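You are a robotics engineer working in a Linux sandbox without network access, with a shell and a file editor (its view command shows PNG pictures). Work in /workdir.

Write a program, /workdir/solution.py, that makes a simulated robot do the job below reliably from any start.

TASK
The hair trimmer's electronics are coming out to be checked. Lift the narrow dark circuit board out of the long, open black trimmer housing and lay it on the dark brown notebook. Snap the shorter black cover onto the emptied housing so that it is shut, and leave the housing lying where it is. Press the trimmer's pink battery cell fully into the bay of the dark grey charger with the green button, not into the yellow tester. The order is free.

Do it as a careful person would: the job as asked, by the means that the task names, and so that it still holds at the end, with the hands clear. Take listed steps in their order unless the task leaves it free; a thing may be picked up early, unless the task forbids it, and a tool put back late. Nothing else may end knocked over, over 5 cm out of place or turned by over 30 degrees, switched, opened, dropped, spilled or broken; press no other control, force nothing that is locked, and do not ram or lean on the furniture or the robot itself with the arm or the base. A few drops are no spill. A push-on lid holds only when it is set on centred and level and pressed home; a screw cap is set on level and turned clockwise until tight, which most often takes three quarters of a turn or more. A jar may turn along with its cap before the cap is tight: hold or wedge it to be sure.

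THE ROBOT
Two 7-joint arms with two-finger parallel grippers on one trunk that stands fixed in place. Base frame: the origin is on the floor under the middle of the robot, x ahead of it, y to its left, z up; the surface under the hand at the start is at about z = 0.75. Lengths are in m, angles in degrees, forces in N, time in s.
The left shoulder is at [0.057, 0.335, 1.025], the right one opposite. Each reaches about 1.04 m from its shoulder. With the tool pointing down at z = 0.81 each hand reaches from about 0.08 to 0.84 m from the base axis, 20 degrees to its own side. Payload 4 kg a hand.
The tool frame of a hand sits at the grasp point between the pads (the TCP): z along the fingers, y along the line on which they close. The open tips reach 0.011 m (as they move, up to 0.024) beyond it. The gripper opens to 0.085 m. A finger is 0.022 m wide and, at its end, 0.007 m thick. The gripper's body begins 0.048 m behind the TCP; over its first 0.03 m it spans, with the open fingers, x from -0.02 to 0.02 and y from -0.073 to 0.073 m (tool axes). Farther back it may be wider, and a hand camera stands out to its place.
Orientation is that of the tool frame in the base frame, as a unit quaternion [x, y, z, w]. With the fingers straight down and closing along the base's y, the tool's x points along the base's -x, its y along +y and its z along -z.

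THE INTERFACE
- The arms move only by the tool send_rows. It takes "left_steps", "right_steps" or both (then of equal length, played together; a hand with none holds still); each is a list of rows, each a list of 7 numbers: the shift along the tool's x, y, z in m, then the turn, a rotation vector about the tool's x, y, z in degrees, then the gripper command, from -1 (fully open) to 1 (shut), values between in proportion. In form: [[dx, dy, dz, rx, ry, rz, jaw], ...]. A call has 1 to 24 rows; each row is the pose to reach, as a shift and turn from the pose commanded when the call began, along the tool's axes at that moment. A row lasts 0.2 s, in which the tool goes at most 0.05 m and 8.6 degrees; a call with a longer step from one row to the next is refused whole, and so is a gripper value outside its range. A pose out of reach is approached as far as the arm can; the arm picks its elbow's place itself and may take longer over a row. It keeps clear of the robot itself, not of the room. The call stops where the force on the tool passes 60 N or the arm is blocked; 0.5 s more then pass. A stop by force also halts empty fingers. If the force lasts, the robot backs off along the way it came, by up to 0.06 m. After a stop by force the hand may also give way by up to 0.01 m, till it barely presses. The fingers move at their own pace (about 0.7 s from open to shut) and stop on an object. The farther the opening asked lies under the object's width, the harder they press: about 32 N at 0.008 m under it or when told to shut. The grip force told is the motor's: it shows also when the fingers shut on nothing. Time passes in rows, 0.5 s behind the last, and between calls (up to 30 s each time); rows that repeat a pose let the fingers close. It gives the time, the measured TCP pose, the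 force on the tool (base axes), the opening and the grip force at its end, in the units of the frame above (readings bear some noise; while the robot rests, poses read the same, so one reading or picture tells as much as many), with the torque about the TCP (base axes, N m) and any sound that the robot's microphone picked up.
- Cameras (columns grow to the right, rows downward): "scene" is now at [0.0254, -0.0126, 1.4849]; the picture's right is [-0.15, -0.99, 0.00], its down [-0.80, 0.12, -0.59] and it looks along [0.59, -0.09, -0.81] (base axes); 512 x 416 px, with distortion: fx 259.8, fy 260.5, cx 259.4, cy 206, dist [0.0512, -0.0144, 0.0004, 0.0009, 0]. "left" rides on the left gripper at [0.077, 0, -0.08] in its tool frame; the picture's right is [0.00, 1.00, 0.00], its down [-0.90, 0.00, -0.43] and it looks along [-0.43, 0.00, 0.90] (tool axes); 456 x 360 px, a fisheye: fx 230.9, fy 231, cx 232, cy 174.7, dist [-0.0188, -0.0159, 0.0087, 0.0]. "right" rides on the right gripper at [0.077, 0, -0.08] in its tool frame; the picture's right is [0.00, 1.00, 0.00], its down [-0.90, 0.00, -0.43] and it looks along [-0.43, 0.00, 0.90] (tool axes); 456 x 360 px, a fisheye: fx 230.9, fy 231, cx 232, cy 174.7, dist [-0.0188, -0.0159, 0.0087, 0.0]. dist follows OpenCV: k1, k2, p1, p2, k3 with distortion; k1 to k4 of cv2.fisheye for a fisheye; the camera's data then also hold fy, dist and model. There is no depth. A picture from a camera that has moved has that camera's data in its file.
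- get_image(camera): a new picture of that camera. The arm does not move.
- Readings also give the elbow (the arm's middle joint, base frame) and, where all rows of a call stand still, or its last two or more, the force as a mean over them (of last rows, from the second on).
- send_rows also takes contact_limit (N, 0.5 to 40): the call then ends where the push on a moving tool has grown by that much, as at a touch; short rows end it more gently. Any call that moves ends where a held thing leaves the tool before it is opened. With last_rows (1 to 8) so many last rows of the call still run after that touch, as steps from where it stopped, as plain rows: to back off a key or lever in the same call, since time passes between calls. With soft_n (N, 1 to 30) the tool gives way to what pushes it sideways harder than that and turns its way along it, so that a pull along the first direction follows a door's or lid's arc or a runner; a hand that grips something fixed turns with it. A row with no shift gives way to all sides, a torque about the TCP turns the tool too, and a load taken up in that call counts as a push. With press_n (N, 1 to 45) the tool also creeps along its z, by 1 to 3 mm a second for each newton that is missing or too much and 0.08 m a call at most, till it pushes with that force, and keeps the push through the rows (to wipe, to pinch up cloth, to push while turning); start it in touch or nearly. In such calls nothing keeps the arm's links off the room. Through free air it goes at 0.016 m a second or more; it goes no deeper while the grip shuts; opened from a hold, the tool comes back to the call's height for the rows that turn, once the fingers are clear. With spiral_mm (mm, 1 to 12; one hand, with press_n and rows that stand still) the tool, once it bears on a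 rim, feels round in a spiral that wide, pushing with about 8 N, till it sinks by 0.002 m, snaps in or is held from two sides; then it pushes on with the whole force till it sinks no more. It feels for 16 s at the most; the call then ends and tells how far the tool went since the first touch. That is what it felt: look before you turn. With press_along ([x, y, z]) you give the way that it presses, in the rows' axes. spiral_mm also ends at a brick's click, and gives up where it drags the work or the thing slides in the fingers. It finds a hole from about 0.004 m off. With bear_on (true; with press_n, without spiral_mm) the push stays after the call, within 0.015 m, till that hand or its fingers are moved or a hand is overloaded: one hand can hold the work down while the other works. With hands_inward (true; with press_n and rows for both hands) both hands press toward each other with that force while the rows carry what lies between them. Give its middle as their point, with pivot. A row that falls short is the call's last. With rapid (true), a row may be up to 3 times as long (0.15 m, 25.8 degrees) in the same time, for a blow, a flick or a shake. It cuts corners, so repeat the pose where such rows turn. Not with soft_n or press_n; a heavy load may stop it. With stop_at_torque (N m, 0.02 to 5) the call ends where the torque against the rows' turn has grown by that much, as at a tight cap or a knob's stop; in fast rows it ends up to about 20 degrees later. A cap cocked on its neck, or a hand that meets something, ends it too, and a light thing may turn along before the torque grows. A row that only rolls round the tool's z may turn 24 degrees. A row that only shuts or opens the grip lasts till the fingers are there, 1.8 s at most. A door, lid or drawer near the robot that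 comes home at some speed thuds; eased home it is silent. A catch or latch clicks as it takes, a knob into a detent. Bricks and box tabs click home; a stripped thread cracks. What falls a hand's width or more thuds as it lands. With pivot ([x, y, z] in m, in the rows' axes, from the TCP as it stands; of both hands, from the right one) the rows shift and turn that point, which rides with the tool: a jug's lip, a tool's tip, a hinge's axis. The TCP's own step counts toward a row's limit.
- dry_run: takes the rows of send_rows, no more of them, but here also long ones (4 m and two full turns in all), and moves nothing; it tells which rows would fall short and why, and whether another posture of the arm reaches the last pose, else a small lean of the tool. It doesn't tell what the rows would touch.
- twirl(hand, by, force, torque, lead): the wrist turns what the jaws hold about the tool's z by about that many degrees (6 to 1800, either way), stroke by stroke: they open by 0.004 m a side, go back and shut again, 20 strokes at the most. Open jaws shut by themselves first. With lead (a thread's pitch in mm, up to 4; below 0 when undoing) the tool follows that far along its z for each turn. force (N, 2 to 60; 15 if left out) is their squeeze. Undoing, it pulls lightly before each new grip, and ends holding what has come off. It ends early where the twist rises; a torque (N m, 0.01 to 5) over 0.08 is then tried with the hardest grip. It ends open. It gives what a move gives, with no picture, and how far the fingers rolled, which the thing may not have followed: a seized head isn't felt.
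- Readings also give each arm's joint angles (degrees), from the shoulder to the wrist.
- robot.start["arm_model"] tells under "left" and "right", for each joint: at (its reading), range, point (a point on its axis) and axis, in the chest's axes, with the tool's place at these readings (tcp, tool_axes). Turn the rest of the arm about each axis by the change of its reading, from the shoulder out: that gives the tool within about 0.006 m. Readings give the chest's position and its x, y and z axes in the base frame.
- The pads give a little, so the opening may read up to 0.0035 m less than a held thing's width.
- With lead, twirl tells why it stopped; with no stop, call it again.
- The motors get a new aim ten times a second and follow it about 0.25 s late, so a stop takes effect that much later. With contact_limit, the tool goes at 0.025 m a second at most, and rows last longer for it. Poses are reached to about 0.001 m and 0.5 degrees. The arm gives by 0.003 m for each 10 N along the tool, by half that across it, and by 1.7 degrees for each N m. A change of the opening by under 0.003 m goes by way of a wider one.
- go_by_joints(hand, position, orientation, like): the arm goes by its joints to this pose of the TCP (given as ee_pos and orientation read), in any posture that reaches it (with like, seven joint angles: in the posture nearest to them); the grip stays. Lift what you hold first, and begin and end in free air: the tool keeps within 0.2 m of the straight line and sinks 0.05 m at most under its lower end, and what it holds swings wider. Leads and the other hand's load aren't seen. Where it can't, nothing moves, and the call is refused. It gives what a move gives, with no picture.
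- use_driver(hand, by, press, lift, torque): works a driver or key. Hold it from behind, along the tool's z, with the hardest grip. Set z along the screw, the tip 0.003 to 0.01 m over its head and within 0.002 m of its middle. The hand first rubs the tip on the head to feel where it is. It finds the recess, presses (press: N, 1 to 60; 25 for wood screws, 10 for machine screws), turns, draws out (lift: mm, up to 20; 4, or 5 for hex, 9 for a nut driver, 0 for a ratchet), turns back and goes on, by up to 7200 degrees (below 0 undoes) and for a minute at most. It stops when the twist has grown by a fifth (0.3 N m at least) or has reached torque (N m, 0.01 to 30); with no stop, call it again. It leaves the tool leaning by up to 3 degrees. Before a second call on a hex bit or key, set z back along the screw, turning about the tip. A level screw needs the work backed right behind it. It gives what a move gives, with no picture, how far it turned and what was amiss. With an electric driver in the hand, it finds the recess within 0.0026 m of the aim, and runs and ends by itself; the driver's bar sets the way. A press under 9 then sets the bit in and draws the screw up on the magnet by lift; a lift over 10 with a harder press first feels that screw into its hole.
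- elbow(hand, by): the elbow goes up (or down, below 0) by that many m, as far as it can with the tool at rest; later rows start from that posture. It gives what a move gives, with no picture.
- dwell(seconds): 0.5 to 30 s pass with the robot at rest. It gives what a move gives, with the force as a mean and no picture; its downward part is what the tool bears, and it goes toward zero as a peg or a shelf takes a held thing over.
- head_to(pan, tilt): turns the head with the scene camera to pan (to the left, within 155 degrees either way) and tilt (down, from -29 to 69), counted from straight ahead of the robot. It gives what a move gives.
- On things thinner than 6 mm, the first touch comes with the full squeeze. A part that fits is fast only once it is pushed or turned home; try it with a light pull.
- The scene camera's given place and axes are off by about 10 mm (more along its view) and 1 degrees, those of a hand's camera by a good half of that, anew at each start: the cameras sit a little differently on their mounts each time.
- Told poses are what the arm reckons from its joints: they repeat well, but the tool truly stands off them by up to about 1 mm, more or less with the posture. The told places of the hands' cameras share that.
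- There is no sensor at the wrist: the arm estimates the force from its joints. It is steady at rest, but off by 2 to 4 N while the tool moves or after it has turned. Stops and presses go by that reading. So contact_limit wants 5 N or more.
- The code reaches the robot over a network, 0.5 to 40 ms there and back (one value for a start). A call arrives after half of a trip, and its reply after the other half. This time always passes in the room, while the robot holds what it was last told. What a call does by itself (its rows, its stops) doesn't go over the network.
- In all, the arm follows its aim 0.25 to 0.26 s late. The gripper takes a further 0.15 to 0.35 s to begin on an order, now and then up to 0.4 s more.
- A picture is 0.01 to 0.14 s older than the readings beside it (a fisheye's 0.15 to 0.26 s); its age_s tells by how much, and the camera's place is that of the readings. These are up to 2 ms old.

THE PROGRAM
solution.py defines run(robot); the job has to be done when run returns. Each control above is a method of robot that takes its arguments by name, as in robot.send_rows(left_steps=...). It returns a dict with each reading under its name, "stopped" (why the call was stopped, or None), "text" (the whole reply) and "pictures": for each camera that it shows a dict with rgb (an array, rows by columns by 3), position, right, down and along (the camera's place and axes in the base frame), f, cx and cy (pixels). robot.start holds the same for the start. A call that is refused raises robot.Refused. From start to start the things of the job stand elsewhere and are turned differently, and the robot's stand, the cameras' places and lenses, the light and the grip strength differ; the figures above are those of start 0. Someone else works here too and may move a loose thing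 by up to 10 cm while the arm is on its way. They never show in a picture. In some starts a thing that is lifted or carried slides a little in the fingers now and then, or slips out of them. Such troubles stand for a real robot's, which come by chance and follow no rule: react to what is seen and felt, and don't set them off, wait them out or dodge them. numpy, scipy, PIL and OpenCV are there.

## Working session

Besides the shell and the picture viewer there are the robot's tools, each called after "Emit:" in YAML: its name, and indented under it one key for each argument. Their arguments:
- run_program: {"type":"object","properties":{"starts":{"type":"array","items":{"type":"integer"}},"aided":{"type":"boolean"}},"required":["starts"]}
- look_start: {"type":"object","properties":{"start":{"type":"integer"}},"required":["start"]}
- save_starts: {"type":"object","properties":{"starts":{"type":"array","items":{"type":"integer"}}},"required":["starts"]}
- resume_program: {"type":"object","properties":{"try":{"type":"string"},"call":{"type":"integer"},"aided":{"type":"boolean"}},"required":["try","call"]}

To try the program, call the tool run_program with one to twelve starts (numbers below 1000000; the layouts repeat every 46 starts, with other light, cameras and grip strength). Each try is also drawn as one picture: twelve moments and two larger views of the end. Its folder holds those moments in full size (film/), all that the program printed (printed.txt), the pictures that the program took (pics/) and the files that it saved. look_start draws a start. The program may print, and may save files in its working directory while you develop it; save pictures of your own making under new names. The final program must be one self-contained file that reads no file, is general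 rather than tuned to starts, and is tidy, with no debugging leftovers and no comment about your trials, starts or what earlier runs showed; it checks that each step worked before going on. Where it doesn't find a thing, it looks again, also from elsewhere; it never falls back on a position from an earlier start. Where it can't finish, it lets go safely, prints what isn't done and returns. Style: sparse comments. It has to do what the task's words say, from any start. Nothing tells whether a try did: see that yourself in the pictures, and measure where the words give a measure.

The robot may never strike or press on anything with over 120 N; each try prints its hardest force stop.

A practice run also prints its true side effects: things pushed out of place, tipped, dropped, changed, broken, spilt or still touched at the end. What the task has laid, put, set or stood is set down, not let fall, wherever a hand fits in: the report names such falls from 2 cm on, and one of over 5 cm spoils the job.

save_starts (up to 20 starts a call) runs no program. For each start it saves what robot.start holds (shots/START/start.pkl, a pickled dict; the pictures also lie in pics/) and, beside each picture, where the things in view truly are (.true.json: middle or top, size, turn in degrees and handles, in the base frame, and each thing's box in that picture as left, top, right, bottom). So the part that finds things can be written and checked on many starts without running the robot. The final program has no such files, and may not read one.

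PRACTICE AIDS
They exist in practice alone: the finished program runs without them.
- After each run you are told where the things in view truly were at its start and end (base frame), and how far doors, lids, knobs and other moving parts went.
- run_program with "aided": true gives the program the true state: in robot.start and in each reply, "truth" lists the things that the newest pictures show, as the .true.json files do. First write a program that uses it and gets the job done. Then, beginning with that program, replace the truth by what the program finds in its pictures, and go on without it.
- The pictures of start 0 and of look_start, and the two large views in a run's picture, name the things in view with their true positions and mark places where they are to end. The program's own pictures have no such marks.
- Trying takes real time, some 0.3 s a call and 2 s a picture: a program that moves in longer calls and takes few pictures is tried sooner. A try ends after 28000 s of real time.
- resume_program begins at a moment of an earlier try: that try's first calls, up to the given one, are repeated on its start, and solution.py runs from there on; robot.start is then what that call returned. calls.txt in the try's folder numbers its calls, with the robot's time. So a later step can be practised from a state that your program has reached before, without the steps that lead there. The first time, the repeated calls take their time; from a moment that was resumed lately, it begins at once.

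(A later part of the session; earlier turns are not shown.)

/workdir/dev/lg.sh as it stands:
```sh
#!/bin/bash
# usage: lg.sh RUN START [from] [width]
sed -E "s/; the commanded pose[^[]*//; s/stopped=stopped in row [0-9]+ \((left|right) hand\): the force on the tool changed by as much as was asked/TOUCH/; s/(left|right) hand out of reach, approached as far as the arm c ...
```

Emit:
run_program:
  starts: [1041,1042]

```text
start 1041: the program ran to its end; ended at 454 s after 296 calls; force stops 0; side effects: none; picture: runs/061_start1041/film.png
truly, at the start (base frame, m): circuit board middle [0.37, 0.022, 0.76], turned 90.0 degrees; dark notebook middle [0.294, -0.18, 0.755], turned 114.0 degrees; trimmer housing middle [0.37, 0.001, 0.757], turned 90.0 degrees; battery cell middle [0.331, 0.241, 0.757], turned -51.0 degrees; cell charger bay top [0.611, 0.378, 0.774], turned -16.0 degrees; flux brush middle [0.518, -0.103, 0.754], turned -92.0 degrees; flux tin lid middle [0.584, -0.098, 0.768], turned 90.0 degrees; circuit board spring contact middle [0.367, 0.003, 0.759], slid to -0.0006 (shut -0.001, open 0.002); flux tin middle [0.584, -0.098, 0.761], turned 90.0 degrees; contact cleaner nozzle middle [0.584, -0.366, 0.964], slid to -0.0 (shut 0.0, open 0.003); cell charger plug middle [0.575, 0.477, 0.806], turned 0.0 degrees; computer mouse middle [0.585, -0.2, 0.772], turned 174.0 degrees; brass wool pot middle [0.584, -0.018, 0.766], turned 90.0 degrees; cell charger cord middle [0.532, 0.42, 0.757]; cell charger middle [0.606, 0.362, 0.768], turned -16.0 degrees; notebook cover middle [0.294, -0.18, 0.761], turned to -0.0 degrees (shut 0.0, open 178.0)
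truly, at the end (base frame, m): circuit board middle [0.295, -0.184, 0.77], turned 88.0 degrees; dark notebook middle [0.294, -0.18, 0.755], turned 114.0 degrees; trimmer housing middle [0.371, 0.001, 0.757], turned 91.0 degrees; battery cell middle [0.61, 0.379, 0.781], turned -16.0 degrees; cell charger bay top [0.61, 0.379, 0.774], turned -16.0 degrees; contact cleaner nozzle middle [0.584, -0.366, 0.964], slid to -0.0 (shut 0.0, open 0.003); contact cleaner can middle [0.584, -0.358, 0.853], turned 90.0 degrees; cell charger plug middle [0.575, 0.477, 0.806], turned 0.0 degrees; cell charger cord middle [0.532, 0.421, 0.757]; stubby screwdriver middle [0.518, -0.26, 0.766], turned 95.0 degrees; notebook cover middle [0.294, -0.18, 0.761], turned to -0.0 degrees (shut 0.0, open 178.0); stiff cleaning brush middle [0.522, -0.532, 0.754], turned 93.0 degrees; clear tape roll middle [0.582, -0.298, 0.762], turned 90.0 degrees; cell charger middle [0.605, 0.363, 0.768], turned -16.0 degrees; thermal pad blister pack middle [0.62, -0.435, 0.756], turned 78.0 degrees; computer mouse middle [0.585, -0.2, 0.772], turned 174.0 degrees
truly, parts that move: circuit board spring contact slides from -1 (shut) to 2 (open) mm: -0.6 at the start, -0.6 to -0.6 on the way, -0.6 at the end; contact cleaner nozzle slides from 0 (shut) to 3 (open) mm: -0 at the start, -0 to -0 on the way, -0 at the end; notebook cover turns from 0 (shut) to 178 (open) degrees: -0 at the start, -0 to -0 on the way, -0 at the end; trimmer power button slides from 0 (shut) to 1 (open) mm: -0 at the start, -0 to -0 on the way, -0 at the end; motor spring clip slides from -1 (shut) to 1 (open) mm: -0.6 at the start, -0.6 to -0.6 on the way, -0.6 at the end; soldering iron button slides from 0 (shut) to 1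 (open) mm: -0 at the start, -0 to -0 on the way, -0 at the end; charger button slides from 0 (shut) to 1 (open) mm: -0 at the start, -0 to -0 on the way, -0 at the end; cell tester spring contact slides from -1 (shut) to 2 (open) mm: -0.6 at the start, -0.6 to -0.6 on the way, -0.6 at the end
All three steps are done.

start 1042: the program ran to its end; ended at 567 s after 295 calls; force stops 0; side effects: none; picture: runs/061_start1042/film.png
truly, at the start (base frame, m): circuit board middle [0.42, 0.022, 0.76], turned 90.0 degrees; dark notebook middle [0.316, -0.088, 0.755], turned -7.0 degrees; trimmer housing middle [0.42, 0.001, 0.757], turned 90.0 degrees; battery cell middle [0.527, 0.266, 0.757], turned 48.0 degrees; cell charger bay top [0.621, 0.324, 0.774], turned 174.0 degrees; flux brush middle [0.568, -0.103, 0.754], turned -92.0 degrees; flux tin lid middle [0.634, -0.098, 0.768], turned 90.0 degrees; flux tin middle [0.634, -0.098, 0.761], turned 90.0 degrees; cell charger plug middle [0.625, 0.477, 0.806], turned 0.0 degrees; contact cleaner nozzle middle [0.634, -0.366, 0.964], slid to -0.0 (shut 0.0, open 0.003); computer mouse middle [0.635, -0.2, 0.772], turned 174.0 degrees; brass wool pot middle [0.634, -0.018, 0.766], turned 90.0 degrees; cordless soldering iron middle [0.704, -0.05, 0.784], turned 90.0 degrees; stubby screwdriver middle [0.568, -0.26, 0.766], turned 95.0 degrees; soldering iron stand middle [0.704, -0.078, 0.77], turned 90.0 degrees; cell charger middle [0.623, 0.341, 0.768], turned 174.0 degrees
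truly, at the end (base frame, m): circuit board middle [0.42, 0.022, 0.76], turned 90.0 degrees; dark notebook middle [0.316, -0.088, 0.755], turned -7.0 degrees; trimmer housing middle [0.42, 0.001, 0.757], turned 90.0 degrees; battery cell middle [0.622, 0.325, 0.781], turned 174.0 degrees; cell charger bay top [0.622, 0.324, 0.774], turned 174.0 degrees; contact cleaner nozzle middle [0.634, -0.366, 0.964], slid to -0.0 (shut 0.0, open 0.003); contact cleaner can middle [0.634, -0.358, 0.853], turned 90.0 degrees; trimmer cover middle [0.37, 0.151, 0.758], turned 90.0 degrees; cell charger plug middle [0.625, 0.477, 0.806], turned 0.0 degrees; stubby screwdriver middle [0.568, -0.26, 0.766], turned 95.0 degrees; trimmer power button middle [0.369, 0.122, 0.761], slid to -0.0 (shut 0.0, open 0.001); cell charger middle [0.623, 0.341, 0.768], turned 174.0 degrees; stiff cleaning brush middle [0.572, -0.532, 0.754], turned 93.0 degrees; charger button middle [0.655, 0.35, 0.775], slid to -0.0 (shut 0.0, open 0.001); clear tape roll middle [0.632, -0.298, 0.762], turned 90.0 degrees; notebook cover middle [0.316, -0.088, 0.761], turned to -0.0 degrees (shut 0.0, open 178.0)
truly, parts that move: contact cleaner nozzle slides from 0 (shut) to 3 (open) mm: -0 at the start, -0 to -0 on the way, -0 at the end; trimmer power button slides from 0 (shut) to 1 (open) mm: -0 at the start, -0 to -0 on the way, -0 at the end; notebook cover turns from 0 (shut) to 178 (open) degrees: -0 at the start, -0 to -0 on the way, -0 at the end; motor spring clip slides from -1 (shut) to 1 (open) mm: -0.6 at the start, -0.6 to -0.6 on the way, -0.6 at the end; soldering iron button slides from 0 (shut) to 1 (open) mm: -0 at the start, -0 to -0 on the way, -0 at the end; circuit board spring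 contact slides from -1 (shut) to 2 (open) mm: -0.6 at the start, -0.6 to -0.6 on the way, -0.6 at the end; charger button slides from 0 (shut) to 1 (open) mm: -0 at the start, -0 to -0 on the way, -0 at the end; cell charger spring contact slides from -1 (shut) to 2 (open) mm: -0.6 at the start, -0.6 to -0 on the way, -0.1 at the end
Setback: the notebook is not to be seen.
Setback: the notebook is not to be seen.
Setback: the notebook is not to be seen.
Setback: the notebook is not to be seen.
Setback: the notebook is not to be seen.
Setback: the notebook is not to be seen.
Not done: the board is not on the notebook; the cover is not on the housing.
```

```bash
cd /workdir && dev/lg.sh 61 1042 | tail -60; ls runs/061_start1042; ls runs/061_start1042/pics | head -80
```

```text
calls.txt
film
film.png
log.pkl
log.txt
pics
printed.txt
solution.py
000_left.json
000_left.png
000_right.json
000_right.png
000_scene.json
000_scene.png
007_left.json
007_left.png
012_left.json
012_left.png
015_left.json
015_left.png
025_left.json
025_left.png
031_left.json
031_left.png
036_left.json
036_left.png
041_left.json
041_left.png
047_left.json
047_left.png
052_left.json
052_left.png
056_left.json
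056_left.png
061_left.json
061_left.png
066_left.json
066_left.png
071_left.json
071_left.png
076_left.json
076_left.png
084_left.json
084_left.png
091_left.json
091_left.png
097_left.json
097_left.png
107_left.json
107_left.png
110_left.json
110_left.png
130_left.json
130_left.png
134_left.json
134_left.png
162_left.json
162_left.png
166_left.json
166_left.png
173_right.json
173_right.png
177_right.json
177_right.png
182_right.json
182_right.png
188_right.json
188_right.png
192_right.json
192_right.png
197_right.json
197_right.png
203_right.json
203_right.png
207_right.json
207_right.png
211_right.json
211_right.png
214_right.json
214_right.png
217_right.json
217_right.png
221_right.json
221_right.png
225_right.json
225_right.png
230_right.json
230_right.pngsed: can't read /workdir/runs/61_start1042/log.txt: No such file or directory
```

```bash
cd /workdir && cat src/d_things.py
```

```text
class Thing:
    """What a thing looks like and where it was last seen.

    rest: its pose on the table; box: half length, half width, bottom and top (mm); slack: how much higher (mm),
    more rolled and more pitched (degrees) it may lie; sight: how far above and before it the camera goes (m);
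    grain: mm a pixel in the search; carry: how high (mm) above the table it is carried; play: how far it may shift
    and turn in the fingers, in the tool's axes.
    """

    def __init__(self, name, outline, colour, rest, box, slack, sight, grain=2.0, carry=0, play=None,
                 held_outline=None):
        self.name, self.outline, self.held_outline = name, outline, held_outline or outline
        self.rest, self.box, self.slack, self.sight = rest, box, slack, sight
        self.colour, self.grain, self.carry, self.play = colour, grain, carry, play
        self.corners = np.array([(a * box[0], b * box[1], z) for a in (1, -1) for b in (1, -1) for z in box[2:]]) * MM
        self.pose, self.views, self.astray = None, [], False

    def fit(self, views, guess, reaches=(8, 5, 3, 2), slack=None):
        slack = slack or self.slack
        if not views[0].mount.known:
            slack, reaches = (15, *slack[1:]), reaches and (11, *reaches)
        return Fit(views, self.outline, guess, [15, 15, *slack, 12], about(Z, guess.yaw), reaches)

    def raised_fits(self, views, guess, eye, heights, reaches=(8, 5, 3, 2)):
        """One view leaves open whether a thing lies on another: tries poses higher up on the line of sight."""
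        ray = eye - guess.p
        return [self.fit(views, guess.shifted(ray * height * MM / ray[2]), reaches, (6, 12, 12)) for height in heights]

    def settle(self, views, reaches=(8, 5, 3, 2)):
        """Takes the pose that agrees with all these views."""
        fit = self.fit(views, self.pose, reaches)
        if self.carry and fit.matches.min() < (0.9 if self.astray else 0.7) and len(self.views) == 1 < len(views):
            raised = self.raised_fits(views, self.pose, self.views[0].camera.p, range(-12, 37, 6), reaches)
            fit = max([fit, *raised], key=lambda other: other.match + 0.08 * (other is fit))
        if fit.matches.min() < 0.45:
            raise Trouble(f"the {self.name} does not look the same from all sides")
        self.pose, self.views = fit.pose, views

    def still_there(self, view, within=0.002):
        """Whether the thing is about where it was; a small shift that shows plainly is followed."""
        fit = self.fit([view], self.pose, slack=(0.5, 0.15, 0.15))
        shift, angle = fit.pose.gap(self.pose)
        moved = max(shift, angle * MM)
        if fit.match < 0.5 or moved > (max(within, 0.006) if fit.match > 0.8 else within):
            return False
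        if moved < min(within, 0.002):
            self.settle(self.views[-5:] + [view], (3, 2))
        else:
            self.pose, self.views = fit.pose, [view]
        return True

    def candidates(self, view, edges=None, count=4):
        """Poses at which the slopes of a view from above agree best with the outline."""
        edges = edges or self.outline
        edges = edges(Z) if callable(edges) else [edge for edge in edges if edge.shown != "lower"]
        height = TABLE + self.rest.p[2] + 0.75 * np.mean([edge.points[:, 2].mean() for edge in edges])
        eye, axis = view.camera.p, unit(view.camera.R[:, 2] - Z)
        plane, steps = Pose(eye + axis * (height - eye[2]) / axis[2]), np.arange(-170, 171) * self.grain
        rgb, clear = view.patch(plane, steps, steps)
        clear, layers, slopes = cv2.erode(clear.astype(np.float32), np.ones((3, 3))), layers_of(rgb), {}
        for name in {edge.layer for edge in edges}:
            slope = np.array(np.gradient(cv2.GaussianBlur(layers[name], (0, 0), 1.5))[::-1])
            slopes[name] = slope * clear / (np.hypot(*slope) + 4)
        half = int(np.linalg.norm(self.corners, axis=1).max() / MM / self.grain) + 3
        yaws, scores = range(0, 360, 9), []
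        for yaw in yaws:
            kernels = {name: np.zeros((2, 2 * half + 1, 2 * half + 1), np.float32) for name in slopes}
            R = about(Z, yaw) @ self.rest.R
            for edge in edges:
                column, row, _ = np.round(edge.points @ R.T / MM / self.grain).astype(int).T + half
                for kernel, inward in zip(kernels[edge.layer], -R @ edge.outward.T):
                    np.add.at(kernel, (row, column), inward / np.sqrt(len(row)))
            scores.append(sum(cv2.filter2D(slope, -1, kernel, borderType=cv2.BORDER_CONSTANT)
                              for name in slopes for slope, kernel in zip(slopes[name], kernels[name])))
        best, which, poses = np.max(scores, axis=0), np.argmax(scores, axis=0), []
        for _ in range(count):
            row, column = np.unravel_index(best.argmax(), best.shape)
            cv2.circle(best, (int(column), int(row)), half // 2, -1, -1)
            spot = Pose([*plane(np.array([steps[column], steps[row], 0]) * MM)[:2], TABLE])
            poses += [spot @ local(yaw=yaws[which[row, column]] + flip) @ self.rest for flip in (0, 180)]
        return poses

    def likeness(self, fit):
        """The fit's match, lowered where the colours are wrong or the thing is not in plain sight on the bench."""
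        view, grid = fit.views[0], np.linspace(-1, 1, 11)
        middle, (length, width) = fit.pose @ local(z=np.mean(self.box[2:])), self.box[:2]
        seen = view.patch(middle, grid * length, grid * width)[1]
        inside = view.patch(middle, 0.7 * grid * length, 0.6 * grid * width)[0].reshape(-1, 3) / view.brightness
        around, in_sight = view.patch(middle, grid * (length + 70), grid * (width + 70))
        lowest = -0.012 if view.mount.known else -0.035
        if seen.mean() < 0.7 or not lowest < fit.pose.p[2] - TABLE - self.rest.p[2] < 0.045:
            return 0.0
        bare = np.percentile(np.append(around[in_sight].mean(axis=1), 0), 75) / view.brightness
        return fit.match * np.clip(self.colour(inside), 0, 1) * np.clip(bare / 0.7, 0, 1)

    def sightings(self, view):
        """Likeness and pose of what may be this thing in a view, the best first."""
        found = []
        for guess in filter(None, self.candidates(view) + [self.pose]):
            fit = self.fit([view], guess)
            found.append((self.likeness(fit), fit.pose))
            for fit in self.raised_fits([view], guess, view.camera.p, (4, 14, 24) if self.astray else ()):
                found.append((0.95 * self.likeness(fit), Pose(fit.pose.p, about(Z, fit.pose.yaw) @ self.rest.R)))
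        return sorted(found, key=lambda pair: -pair[0])


class Cover(Thing):
    """Black on the black housing, the cover is told by its button and its lettering."""

    def candidates(self, view):
        return super().candidates(view, COVER_OUTLINE + COVER_MARKS) + super().candidates(view, count=2)

    def likeness(self, fit):
        x, y = np.meshgrid(np.arange(-38, 24), np.arange(-7, 9))
        marks = (np.hypot(x + 28.65, y - 1.43) < 4.83) | ((abs(x + 10) < 14) & (abs(y - 0.5) < 2.5))
        return super().likeness(fit) * resemblance(fit, x, y, 12, marks) / 0.75


class Notebook(Thing):
    """The notebook is told from dark clutter by its label."""

    def likeness(self, fit):
        x, y = np.meshgrid(np.arange(-40, 48, 2), np.arange(26, 68, 2))
        label = (abs(x - 7.2) < 30.3) & (abs(y - 44.3) < 10.3)
        return super().likeness(fit) * min(1, resemblance(fit, x, y, 11, label) / 0.7)


def resemblance(fit, x, y, z, marks):
    """How well light marks on a grid (mm) on top of a thing agree with what is seen there."""
    view = fit.views[0]
    seen = view.patch(fit.pose @ local(z=z), x[0], y[:, 0])[0].mean(axis=2) / view.brightness
    a, b = details(marks, 1, 6).ravel(), details(seen, 1, 6).ravel()
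    return max(0, unit(a - a.mean()) @ unit(b - b.mean()))


def dark(colours):
    return (0.9 - np.percentile(colours.mean(axis=1), 20)) / 0.3


def plain(colours):
    grey = colours.mean(axis=1)
    return min((0.5 - np.median(grey)) / 0.15, (0.07 - grey.std()) / 0.03)


def pink(colours):
    red, green, blue = np.median(colours, axis=0)
    return min(red / 0.25, (red / (green + 0.01) - 1) / 0.3, (blue - green) / (abs(red - green) + 0.01) / 0.42)
```

```bash
cd /workdir && cat dev/lg.sh; dev/lg.sh 061 1042 | tail -70; cat runs/061_start1042/printed.txt
```

```text
#!/bin/bash
# usage: lg.sh RUN START [from] [width]
sed -E "s/; the commanded pose[^[]*//; s/stopped=stopped in row [0-9]+ \((left|right) hand\): the force on the tool changed by as much as was asked/TOUCH/; s/(left|right) hand out of reach, approached as far as the arm can: //; s/\(1 is at the shoulder\)//" /workdir/runs/$1_start$2/log.txt | grep -v "park " | cut -c1-${4:-220} | tail -n +${3:-4}
[51 v10] confirm charger True from (624.3 342.1 777.4) y173.8 t0.9 -> (623.1 341.6 776.6) y173.8 t0.6 [0.94, 0.63, 0.58]
[59 v12]    settle charger (622.4 341.5 776.1) y173.8 t0.9 m[0.95, 0.98] sh0.48
[63 v13] confirm cell True from (528.4 267.7 760.0) y48.2 t0.0 -> (526.4 266.2 759.6) y48.1 t0.1 [1.0, 1.0, 0.41]
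[75 v15]    settle cell (526.0 266.2 759.4) y48.1 t0.5 m[1.0, 1.0] sh0.43
[80 v16]    settle cell (526.1 266.0 759.7) y48.1 t1.0 m[1.0, 1.0, 1.0] sh0.76
[84 v16] pick cell w0.0136 j [24.0, 41.0, 23.0, 102.0, -22.0, 41.0, 143.0]
[88 v17]    grip cell (1.1 -0.4 20.5) r[-0.3, 0.1, 0.0] m0.98 w0.0136
[88 v17]    settle charger (622.5 341.3 776.1) y173.8 t0.9 m[0.95, 0.98, 0.99] sh0.56
[91 v18]    grip cell (0.9 -0.5 20.6) r[-0.3, -0.1, -0.0] m0.98 w0.0136
[91 v18]    settle charger (622.5 341.2 776.2) y173.8 t0.9 m[0.95, 0.98, 1.0, 0.89] sh0.53
[107 v18] press short 0.7 heard ''  815.2:2 814.5:2 813.3:3 811.4:2 809.8:3 808.2:2 807.8:3 805.8:3 804.5:4 804.5:6 804.4:9 804.4:11 804.3:14 804.3:16 804.3:19
[109 v19]    grip cell (0.8 -0.4 20.8) r[-0.3, 0.3, -0.0] m0.98 w0.0136
[113 v20]    settle charger (622.6 341.1 776.0) y173.9 t1.2 m[1.0] sh0.00
[132 v20] press short -2.7 heard ''  820.7:1 819.5:1 817.3:1 816.1:1 815.1:1 812.7:1 812.1:2 811.6:4 811.3:7 811.2:9 811.2:11 811.1:14 811.1:15 811.1:19 811.1:20
[142 v22]    settle charger (623.0 341.5 776.2) y173.8 t0.9 m[0.89, 0.95] sh0.34
[142 v22]    settle cell (621.4 325.3 785.0) y173.8 t0.9 m[1.0, 0.9] sh0.18
   misfit cell 0.7 2.1 (-0.1 -0.7 2.1) r[-0.0, -0.1, -0.1]
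[144 v22] unwind right [-30.4, 0.9, -20.6, 104.9, 0.2, 74.3, 146.3]
[148 v23] confirm housing True from (419.1 1.9 750.9) y90.1 t0.1 -> (422.2 1.3 746.3) y91.0 t0.1 [1.0, 0.99, 0.74]
[174 v29] calibrate right (0.4 -2.1 -5.3) r[-0.6, 0.1, 0.2] housing (419.7 2.1 750.5) y91.0 t0.1 m[0.93, 0.82, 0.76, 1.0, 0.74, 0.87] sh0.69 sw-0.14
[194 v35] confirm notebook False from (316.6 -85.5 750.6) y-7.5 t0.0 ->  [0.06, 0.0, 0.0]
Setback: the notebook is not to be seen.
[195 v35] unwind right [27.6, 20.1, -16.8, 108.5, 7.4, 52.3, 140.9]
[214 v41] confirm notebook False from (316.6 -85.5 750.6) y-7.5 t0.0 ->  [0.49, 0.0, 0.0]
Setback: the notebook is not to be seen.
[215 v41] unwind right [31.8, 19.7, -11.1, 108.4, 4.7, 52.4, 143.6]
[234 v47] confirm notebook False from (316.6 -85.5 750.6) y-7.5 t0.0 ->  [0.66, 0.07, 0.0]
Setback: the notebook is not to be seen.
[235 v47] unwind right [35.6, 19.3, -6.1, 108.6, 2.7, 52.2, 145.6]
[254 v53] confirm notebook False from (316.6 -85.5 750.6) y-7.5 t0.0 ->  [0.02, 0.0, 0.0]
Setback: the notebook is not to be seen.
[255 v53] unwind right [40.1, 18.9, -0.1, 108.9, -0.1, 52.2, 148.6]
[274 v59] confirm notebook False from (316.6 -85.5 750.6) y-7.5 t0.0 ->  [0.0, 0.0, 0.0]
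Setback: the notebook is not to be seen.
[275 v59] unwind right [45.5, 19.1, 6.8, 108.7, -2.9, 52.7, 151.5]
[294 v65] confirm notebook False from (316.6 -85.5 750.6) y-7.5 t0.0 ->  [0.12, 0.02, 0.0]
Setback: the notebook is not to be seen.
Not done: the board is not on the notebook; the cover is not on the housing.
Setback: the notebook is not to be seen.
Setback: the notebook is not to be seen.
Setback: the notebook is not to be seen.
Setback: the notebook is not to be seen.
Setback: the notebook is not to be seen.
Setback: the notebook is not to be seen.
Not done: the board is not on the notebook; the cover is not on the housing.
```

```bash
cd /workdir && cat src/f_job.py
```

```text
# ---------------------------------------------------------------- the job

BOARD_BED = local(24.5, 0, 2)
COVER_SEAT = local(22, 0, 13.3)
BAY = local(0, 16.8, 7)
BAY_FROM_BEHIND = local(0, -16.8, -31)


def holds(tips, width, turns, aside=0.0):
    """Poses of the tool in a thing's frame, with the finger tips at this height (mm)."""
    return [local(0, aside, tips + tip_reach(width) / MM, yaw) @ FINGERS_DOWN for yaw in turns]


def misfit(thing, seat):
    """How far (mm) a thing's corners are off a seat, across and in height."""
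    error = ((seat.inverse() @ thing.pose)(thing.corners) - thing.corners) / MM
    return np.abs(error[:, :2]).max(), np.abs(error[:, 2]).max()


class Job:
    def __init__(self, robot):
        self.robot, self.left, self.right = robot, Hand(robot, "left"), Hand(robot, "right")
        self.housing = Thing("housing", HOUSING_OUTLINE, dark, local(), box=(66, 18, 0, 14), slack=(3, 0.1, 0.1),
                             sight=(0.18, 0.025))
        self.notebook = Notebook("notebook", NOTEBOOK_OUTLINE, dark, local(), box=(53, 74, 0, 11), slack=(3, 0.1, 0.1),
                                 sight=(0.22, 0.04), grain=3.0)
        self.charger = Thing("charger", CHARGER_OUTLINE, dark, local(z=25), box=(52, 38, -24, 13), slack=(4, 4, 4),
                             sight=(0.18, 0.035))
        self.overturned = Thing("overturned charger", charger_back, plain, local(z=33), box=(52, 38, -38, 0),
                                slack=(4, 15, 2), sight=(0.18, 0.035), carry=19, play=(4, 0.3, 4, 0.1, 2, 0.3))
        self.board = Thing("board", BOARD_OUTLINE, dark, local(z=2), box=(44, 13, 0, 16), slack=(6, 0.1, 3),
                           sight=(0.16, 0.015), grain=1.0, carry=19, play=(4, 1, 2, 0.5, 5, 1))
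        self.tipped = Thing("tipped board", BOARD_BACK, plain, local(z=9, roll=45), box=(36, 12, -2, 0),
                            slack=(6, 15, 3), sight=(0.15, 0.06), grain=1.5, carry=25)
        self.cover = Cover("cover", COVER_OUTLINE + COVER_REST, dark, local(z=4.5, pitch=5), box=(45, 16.5, -3, 12),
                           slack=(6, 0.1, 3), sight=(0.16, 0.04), carry=22, play=(6, 0.5, 2, 0.1, 3, 1),
                           held_outline=COVER_OUTLINE)
        self.cell = Thing("cell", cell_outline, pink, local(z=7), box=(22, 7, -7, 7), slack=(4, 0.1, 0.5),
                          sight=(0.14, 0.095), grain=1.8, carry=42, play=(6, 1, 0.7, 0.1, 0.7, 0.2))
        self.lying, self.dock, self.home = self.board, self.charger, None
        self.surveys, self.choices = [], itertools.cycle(range(4))

    # ------------------------------------------------------------ looking

    def sightings(self, hand, thing, view):
        def weight(pose):
            if thing is self.tipped:
                return 0.92 * (25 < pose.tilt < 80 and unit(pose.inverse()(view.camera.p))[2] > 0.35)
            return 1.18 if thing is self.board else 1.0

        found = [(likeness * weight(pose), pose) for likeness, pose in thing.sightings(view) if hand.reaches(pose.p)]
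        return sorted(found, key=lambda pair: -pair[0]) or [(0.0, view.tool)]

    def confirm(self, hand, thing, guess, least=0.75):
        """Looks closely at where a thing is thought to be."""
        if guess is None or not hand.reaches(guess.p):
            return False
        point, roll = guess.p, 125
        for _ in range(3):
            spot = np.array([*point[:2], TABLE + thing.rest.p[2]])
            try:
                view = hand.look(spot, hand.yaw_for(spot, roll), thing.sight[0] + 0.03, 0.04)
            except OutOfReach:
                break
            likeness, pose = self.sightings(hand, thing, view)[0]
            centred = np.linalg.norm((pose.p - point)[:2]) < 0.03
            if likeness > least and centred:
                thing.pose, thing.views = pose, [view]
                return True
            if likeness < 0.55 or pose.gap(guess)[0] > 0.15:
                break
            point, roll = pose.p, roll - 65 * centred
        return False

    def wide_views(self, hand, near):
        spots = [(x, y * hand.side) for x, y in ((0.38, 0.16), (0.55, 0.3), (0.38, -0.06), (0.33, 0.38), (0.54, 0.08))]
        if near is None:
            yield from self.surveys[::-1]
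        elif hand.reaches(near.p):
            spots.insert(0, near.p[:2])
        for spot in spots:
            point = np.array([*spot, TABLE])
            try:
                self.surveys.append(hand.look(point, hand.yaw_for(point, 125), 0.37, 0.06))
            except OutOfReach:
                continue
            yield self.surveys[-1]

    def search(self, hand, thing, near):
        """Looks over the bench from high up, and closely at what may be the thing."""
        sightings, refuted = [], []

        def check(least):
            for likeness, pose in sorted(sightings, key=lambda pair: -pair[0]):
                if likeness > least and len(refuted) < 4 and all(pose.gap(other)[0] > 0.03 for other in refuted):
                    if self.confirm(hand, thing, pose):
                        return True
                    refuted.append(pose)
            return False

        for view in self.wide_views(hand, near):
            sightings += self.sightings(hand, thing, view)
            if check(0.85):
                return True
        sightings = [(likeness, pose) for likeness, pose in sightings if not near or pose.gap(near)[0] < 0.2]
        return check(0.65) or self.confirm(hand, thing, near, 0.58)

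    def find(self, hand, *looks):
        """Finds a thing; of several ways it may look, the first is the one it was last seen in."""
        near = looks[0].pose
        for seek in (self.confirm, self.search):
            for thing in sorted(looks, key=lambda look: look is self.tipped):
                if seek(hand, thing, near):
                    return thing
        raise Trouble(f"the {looks[0].name} is not to be seen")

    def examine(self, hand, thing, yaw):
        """Measures a thing from two opposite sides, ending at this yaw."""
        thing.settle([hand.look(thing.pose.p, yaw + back, *thing.sight) for back in (180, 0)], (12, 8, 5, 3, 2))

    def calibrate(self, hand):
        """Finds how the hand's camera sits, from views all round the housing."""
        housing = self.housing
        self.find(hand, housing)
        fits = []
        for roll, height, before, pitch in ((125, 0.165, 0.03, 0), (55, 0.175, -0.01, 22), (-35, 0.165, 0.03, 0),
                                            (-35, 0.25, -0.04, 22), (-100, 0.17, 0.0, 12), (20, 0.16, 0.04, -5)):
            point = np.array([*housing.pose.p[:2], TABLE])
            view = hand.look(point, hand.yaw_for(point, roll), height, before, pitch)
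            near = [pose for _, pose in housing.sightings(view) if abs(wrap(pose.yaw - housing.pose.yaw)) < 10]
            fits.append(max((housing.fit([view], pose) for pose in near[:1] + [housing.pose]), key=lambda f: f.match))
        views = [fit.views[0] for fit in fits]
        joint = Fit(views, housing.outline, Pose(point, housing.pose.R), [15, 15, 3, 0.1, 0.1, 12], reaches=())
        joint.traces = [fit.traces[0] for fit in fits]
        joint.solve((30, 15, 8, 4, 2, 1, 0.5), calibrate=True)
        joint.refine((4, 2, 2), calibrate=True)
        if np.sort(joint.matches)[1] < 0.55 or np.abs(joint.shifts).max() > 0.0015:
            hand.mount.offset = Pose([0, 0, 0])
            raise Trouble("the housing does not look the same from all sides")
        hand.mount.known = True
        housing.pose, housing.views = joint.pose, views

    # ------------------------------------------------------------ handling

    def prepare(self, hand):
        (self.right if hand is self.left else self.left).park()
        hand.unwind()
        if not hand.mount.known:
            self.calibrate(hand)
        return hand

    def pick(self, hand, thing, hold, widths, opening):
        hand.opening, thing.astray = opening, True
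        hand.travel(thing.pose @ hold @ local(z=-32))
        if not thing.still_there(hand.view()):
            raise Trouble(f"the {thing.name} has been moved")
        goal = thing.pose @ hold
        hand.go(goal @ local(z=-18), 0.01, contact_limit=10)
        if not hand.move(goal, 0.004, contact_limit=8) and hand.pose.gap(goal)[0] > 0.0025:
            hand.withdraw()
            raise Trouble(f"the fingers met something at the {thing.name}")
        hand.set_opening(0.0, touching=True)
        if not widths[0] < hand.width / MM < widths[1]:
            hand.set_opening(opening, touching=True)
            hand.withdraw()
            raise Trouble(f"the fingers missed the {thing.name}")
        hand.load, hand.grip, hand.held_width, hand.source = thing, hand.pose.inverse() @ thing.pose, hand.width, goal
        hand.grip.p[1], thing.astray = hold.inverse().p[1], False
        hand.go(goal.shifted(0.017 * Z), 0.005)

    def bring(self, hand, target, seat, gaps, within):
        """Brings the held thing over its seat on the target; tells the tool's pose with the thing seated."""
        def goal():
            return target.pose @ seat @ hand.grip.inverse()

        stage = 0
        for _ in range(9):
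            hand.travel(goal().shifted(gaps[stage] * target.pose.R[:, 2]))
            if not target.still_there(hand.view(), within):
                if hand.source.gap(goal())[0] < 0.03:
                    raise Trouble(f"the {target.name} has moved with the {hand.load.name}")
                self.find(hand, target)
                self.examine(hand, target, goal().yaw)
                stage = 0
                continue
            shift, angle = hand.pose.gap(goal().shifted(gaps[stage] * target.pose.R[:, 2]))
            if stage == len(gaps) - 1 and shift < within and angle < 1000 * within:
                return goal()
            stage = min(stage + 1, len(gaps) - 1)
        raise Trouble(f"the {hand.load.name} cannot be lined up with the {target.name}")

    def easiest(self, hand, options, *places):
        return min(options, key=lambda hold: max(abs(hand.roll(place @ hold)) for place in places))

    def push_home(self, hand, top, force):
        """Presses with the shut fingers on a point of a thing; tells how far (mm) they stay above it."""
        goal = top @ self.easiest(hand, holds(0, 0.0, (0, 180)), top)
        hand.opening = 0.0
        hand.travel(goal @ local(z=-20))
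        hand.set_opening(0.0)
        short = hand.press(goal, force, start=8, early=8)
        hand.withdraw()
        return short

    # ------------------------------------------------------------ the cell

    def find_cell(self, hand):
        self.find(hand, self.cell)
        self.examine(hand, self.cell, self.cell.pose.yaw)

    def plus_end(self):
        """1 or -1: the end of the cell that shows a nub and a ring, where the other is plain."""
        unevenness = {}
        for view in self.cell.views:
            end = np.sign(self.cell.pose.inverse()(view.camera.p)[0])
            face = view.patch(self.cell.pose @ local(end * 21.4, pitch=90), np.linspace(-1.5, 2.5, 9),
                              np.linspace(-3, 3, 13))[0]
            unevenness[end] = details(face[..., 1] / view.brightness, 1.2, 3).std()
        return max(unevenness, key=unevenness.get)

    def cell_misfit(self):
        return min(misfit(self.cell, self.charger.pose @ BAY @ local(yaw=yaw)) for yaw in (0, 180))

    def clutter(self, hold, opening):
        """How much of the room under the open fingers is taken up: by the bay's ends, or by something dark."""
        goal, out = self.cell.pose @ hold, opening / 2 / MM + np.arange(16)
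        ground, xs, ys = Pose([*goal.p[:2], TABLE], about(Z, goal.yaw)), np.arange(-12, 13), np.r_[out, -out]
        if self.cell.pose.p[2] > TABLE + 0.02:
            points = ground(np.array(list(itertools.product(xs, ys, [0]))) * MM)
            x, y, _ = np.abs((self.dock.pose @ BAY).inverse()(points)).T / MM
            return np.mean((abs(x - 21) < 10) & (y < 10))
        greys = [view.patch(ground, xs, ys)[0].mean(axis=2) / view.brightness for view in self.cell.views]
        return np.mean(np.max(greys, axis=0) < 0.45)

    def lay_cell_aside(self, hand):
        spot = np.array([*(self.dock.pose.p - 0.14 * X)[:2], TABLE]) + self.cell.rest.p
        hand.source = hand.source.shifted(spot - self.cell.pose.p)
        hand.put_back()

    def free_cell(self, hand):
        """Takes a hemmed-in cell wherever there is room for the fingers."""
        cell = self.cell
        options = [(holds(-3.8, 0.044, (-90, 90), aside), (40, 47), 0.053) for aside in (0, 6, -6)]
        options += [([local(x) @ hold for hold in holds(-3.8, 0.014, (0, 180))], (11, 17), 0.021)
                    for x in (12, -12, 22, -22)]
        options.sort(key=lambda option: self.clutter(option[0][0], option[2]))
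        turns, widths, opening = options[next(self.choices)]
        self.pick(hand, cell, self.easiest(hand, turns, cell.pose), widths, opening)
        self.lay_cell_aside(hand)

    def take_cell(self, hand, place):
        cell = self.cell
        if cell.astray and self.clutter(FINGERS_DOWN, 0.023) > 0.06:
            self.free_cell(hand)
            self.find_cell(hand)
        if self.plus_end() < 0:
            cell.pose = cell.pose @ local(yaw=180)
        hold = self.easiest(hand, holds(-3.8, 0.014, (0, 180)), cell.pose, place)
        self.pick(hand, cell, hold, (11, 17), 0.023)

    def insert_cell(self, hand):
        charger = self.charger
        self.take_cell(hand, charger.pose @ BAY)
        for _ in range(3):
            # The cell goes in most easily a little toward the spring.
            goal = self.bring(hand, charger, BAY @ local(x=-0.6), [0.024, 0.016], 0.0015)
            if not hand.grip_seen:
                self.lay_cell_aside(hand)
                raise Trouble("the cell has turned in the fingers")
            short = hand.press(goal, 17, start=12, early=99)
            if short < 4.5 and charger.fit([hand.view()], charger.pose).match > 0.4:
                break
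            hand.withdraw(20)
        else:
            raise Trouble("the cell does not go into the bay")
        self.cell.astray = True
        hand.release(0.022)
        charger.settle([hand.view()])

    def cell_goes_home(self, hand):
        """Pushes on the cell, and checks by touch and by sight that it lies deep in the bay."""
        cell, charger = self.cell, self.charger
        short = self.push_home(hand, charger.pose @ BAY @ local(z=7), 18)
        self.examine(hand, charger, hand.pose.yaw)
        cell.pose, cell.views = charger.pose @ BAY, []
        cell.settle(charger.views)
        across, height = self.cell_misfit()
        return short < 1.5 and across < 3 and height < 2.8

    def charge_face_up(self, hand):
        self.find_cell(hand)
        if self.cell_misfit()[0] < 4:
            if self.cell_goes_home(hand):
                return
            self.find_cell(hand)
        self.insert_cell(hand)
        if not self.cell_goes_home(hand):
            raise Trouble("the cell is not down in the bay")

    def find_charger(self, hand):
        self.dock = self.find(hand, self.dock, self.overturned if self.dock is self.charger else self.charger)
        self.examine(hand, self.dock, hand.yaw_for(self.dock.pose.p, 110))
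        if self.dock is self.overturned:
            # Face down it rests on its bay, which raises that side.
            if not 8 < self.dock.pose.tilt < 32:
                raise Trouble("it is not clear how the charger lies")
            self.dock.pose = self.dock.pose @ local(yaw=180 * (self.dock.pose.R[2, 1] > 0))
            self.home = self.home or self.dock.pose

    def take_charger(self, hand):
        hold = self.easiest(hand, holds(-18, 0.075, (0, 180)), self.overturned.pose)
        self.pick(hand, self.overturned, hold, (71, 79), hand.OPEN)
        hand.source = self.home @ hold

    def lay_cell_beside_charger(self, hand):
        ground = Pose([*self.home.p[:2], TABLE], about(Z, self.home.yaw))
        spot = min((ground @ local(x, -72, 7) for x in (0, -35, 35, -70, 70)),
                   key=lambda pose: max(hand.distance(pose.p), 0.71))
        self.find_cell(hand)
        self.take_cell(hand, spot)
        hand.travel((spot @ hand.grip.inverse()).shifted(0.012 * Z))
        hand.view()
        hand.lay_down(spot @ hand.grip.inverse())
        self.examine(hand, self.cell, hand.pose.yaw)

    def press_charger_onto_cell(self, hand):
        seat = self.cell.pose @ BAY_FROM_BEHIND.inverse()
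        self.take_charger(hand)
        for _ in range(2):
            hand.travel((seat @ hand.grip.inverse()).shifted(0.017 * Z))
            hand.view()
        if not hand.grip_seen:
            raise Trouble("the charger has turned in the fingers")
        hand.press(seat @ hand.grip.inverse(), 12, start=13, early=99)
        hand.release(hand.OPEN)
        self.find_charger(hand)
        self.push_home(hand, self.overturned.pose @ local(y=-8), 22)
        self.find_charger(hand)

    def cell_is_underneath(self, hand):
        bay = self.overturned.pose @ BAY_FROM_BEHIND
        skew = np.clip(wrap(hand.bearing(bay.p) - bay.yaw - 90), -58, 58)
        view = hand.look(bay.p, bay.yaw + 90 + skew, 0.05, 0.17, -35)
        sleeve = view.patch(bay @ local(y=-5, z=-2, roll=90), np.arange(-18, 19), np.arange(-2, 3))[0]
        return pink(sleeve.reshape(-1, 3) / view.brightness) > 0.5 and bay.tilt < self.home.tilt + 4

    def charge_face_down(self, hand):
        """A charger that its cord keeps face down is pressed onto the cell, and then put back."""
        def in_place():
            shift, angle = self.overturned.pose.gap(self.home)
            return shift < 0.035 and angle < 24

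        if in_place() and not (self.cell.pose and self.cell_is_underneath(hand)):
            self.lay_cell_beside_charger(hand)
            self.press_charger_onto_cell(hand)
        if not in_place():
            self.take_charger(hand)
            hand.put_back()
            self.find_charger(hand)
        if not (in_place() and self.cell_is_underneath(hand)):
            raise Trouble("the charger is not back in its place with the cell in the bay")

    def charge_cell(self):
        hand = self.prepare(self.left)
        self.find_charger(hand)
        if self.dock is self.charger:
            self.charge_face_up(hand)
        else:
            self.charge_face_down(hand)

    # ------------------------------------------------------------ the board

    def board_is_on_notebook(self, hand):
        self.find(hand, self.notebook)
        self.lying = self.find(hand, self.lying, self.tipped if self.lying is self.board else self.board)
        ends = (self.notebook.pose.inverse() @ self.lying.pose)(self.board.corners * [0.75, 1, 0]) / MM
        return self.lying is self.board and np.all(np.abs(ends[:, :2]) < self.notebook.box[:2])

    def take_flat_board(self, hand):
        """Takes the board by its two battery plates; tells how it is to be set down."""
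        board = self.board
        options = holds(9.2, 0.0482, (-90, 90), 1.0)
        hold = options[0] if abs(hand.roll(board.pose @ options[0])) < 150 else options[1]
        self.examine(hand, board, (board.pose @ hold).yaw)
        self.pick(hand, board, hold, (45, 51), 0.056)
        return local(yaw=hand.yaw_for(self.notebook.pose.p, 125) - hold.yaw)

    def take_tipped_board(self, hand):
        """Pinches the raised edge; set down leaning the other way, the board then sinks onto its back."""
        board = self.tipped
        self.examine(hand, board, board.pose.yaw)
        twist = max(0, 57 - board.pose.tilt)
        pinch = local(y=3, roll=twist - 90)
        hold = self.easiest(hand, [pinch @ hold for hold in holds(0, 0.0, (0, 180))], board.pose)
        self.pick(hand, board, hold, (-3, 9), 0.02)
        hand.grip = (local(roll=-twist) @ hold).inverse()
        return local(z=10.5, yaw=hand.bearing(self.notebook.pose.p) + 155, roll=122)

    def lay_board(self):
        hand, notebook = self.prepare(self.right), self.notebook
        self.board.pose = self.board.pose or self.housing.pose @ BOARD_BED
        if self.board_is_on_notebook(hand):
            return
        lie = self.take_flat_board(hand) if self.lying is self.board else self.take_tipped_board(hand)
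        hand.lay_down(self.bring(hand, notebook, local(z=11, yaw=-notebook.pose.yaw) @ lie, [0.009], 0.012))
        if not self.board_is_on_notebook(hand):
            raise Trouble("the board does not lie flat on the notebook")

    def housing_is_empty(self):
        return self.lying.pose is not None and self.lying.pose.gap(self.housing.pose @ BOARD_BED)[0] > 0.05

    # ------------------------------------------------------------ the cover

    def cover_sits(self, hand, yaw):
        self.examine(hand, self.cover, yaw)
        across, height = misfit(self.cover, self.housing.pose @ COVER_SEAT)
        return across < 8 and height < 5 if "snap" in hand.heard else across < 3.5 and height < 3.5

    def cover_is_shut(self, hand, yaw):
        """A cover that sits on the housing without having snapped is pushed first."""
        sits = self.cover_sits(hand, yaw)
        if sits and "snap" not in hand.heard:
            self.push_home(hand, self.cover.pose @ local(z=12), 26)
            sits = self.cover_sits(hand, yaw)
        return sits and "snap" in hand.heard

    def shut_housing(self):
        hand, cover, housing = self.prepare(self.left), self.cover, self.housing
        if cover.pose is None:
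            self.find(hand, housing)
            self.examine(hand, housing, hand.yaw_for(housing.pose.p, 100))
        self.find(hand, cover)
        hold = self.easiest(hand, holds(1.3, 0.0324, (0, 180)), cover.pose, housing.pose)
        if self.cover_is_shut(hand, (cover.pose @ hold).yaw):
            return
        if cover.pose.p[2] > TABLE + 0.009:
            # A higher hold keeps the fingers off the housing underneath.
            hold = local(z=2.2) @ hold
        self.pick(hand, cover, hold, (29.5, 35.5), 0.043)
        hand.heard = ""
        for _ in range(3):
            goal = self.bring(hand, housing, COVER_SEAT, [0.012], 0.0015)
            if hand.press(goal, 24) < 1.5 or "snap" in hand.heard:
                break
            hand.withdraw(12)
        else:
            raise Trouble("the cover does not go down on the housing")
        hand.release(0.043)
        if not self.cover_is_shut(hand, goal.yaw):
            raise Trouble("the cover has not snapped on")

    # ------------------------------------------------------------ trying again

    def attempt(self, step, tries=6):
        for _ in range(tries):
            try:
                self.left.put_back()
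                self.right.put_back()
                step()
                return True
            except (Trouble, self.robot.Refused) as trouble:
                print(f"Setback: {trouble}.")
        return False


def run(robot):
    job, undone = Job(robot), []
    if not job.attempt(job.charge_cell):
        undone.append("the cell is not in the charger")
    if not job.attempt(job.lay_board):
        undone.append("the board is not on the notebook")
    if not (job.housing_is_empty() and job.attempt(job.shut_housing)):
        undone.append("the cover is not on the housing")
    job.attempt(job.left.park, 3)
    job.attempt(job.right.park, 3)
    print(f"Not done: {'; '.join(undone)}." if undone else "All three steps are done.")
```

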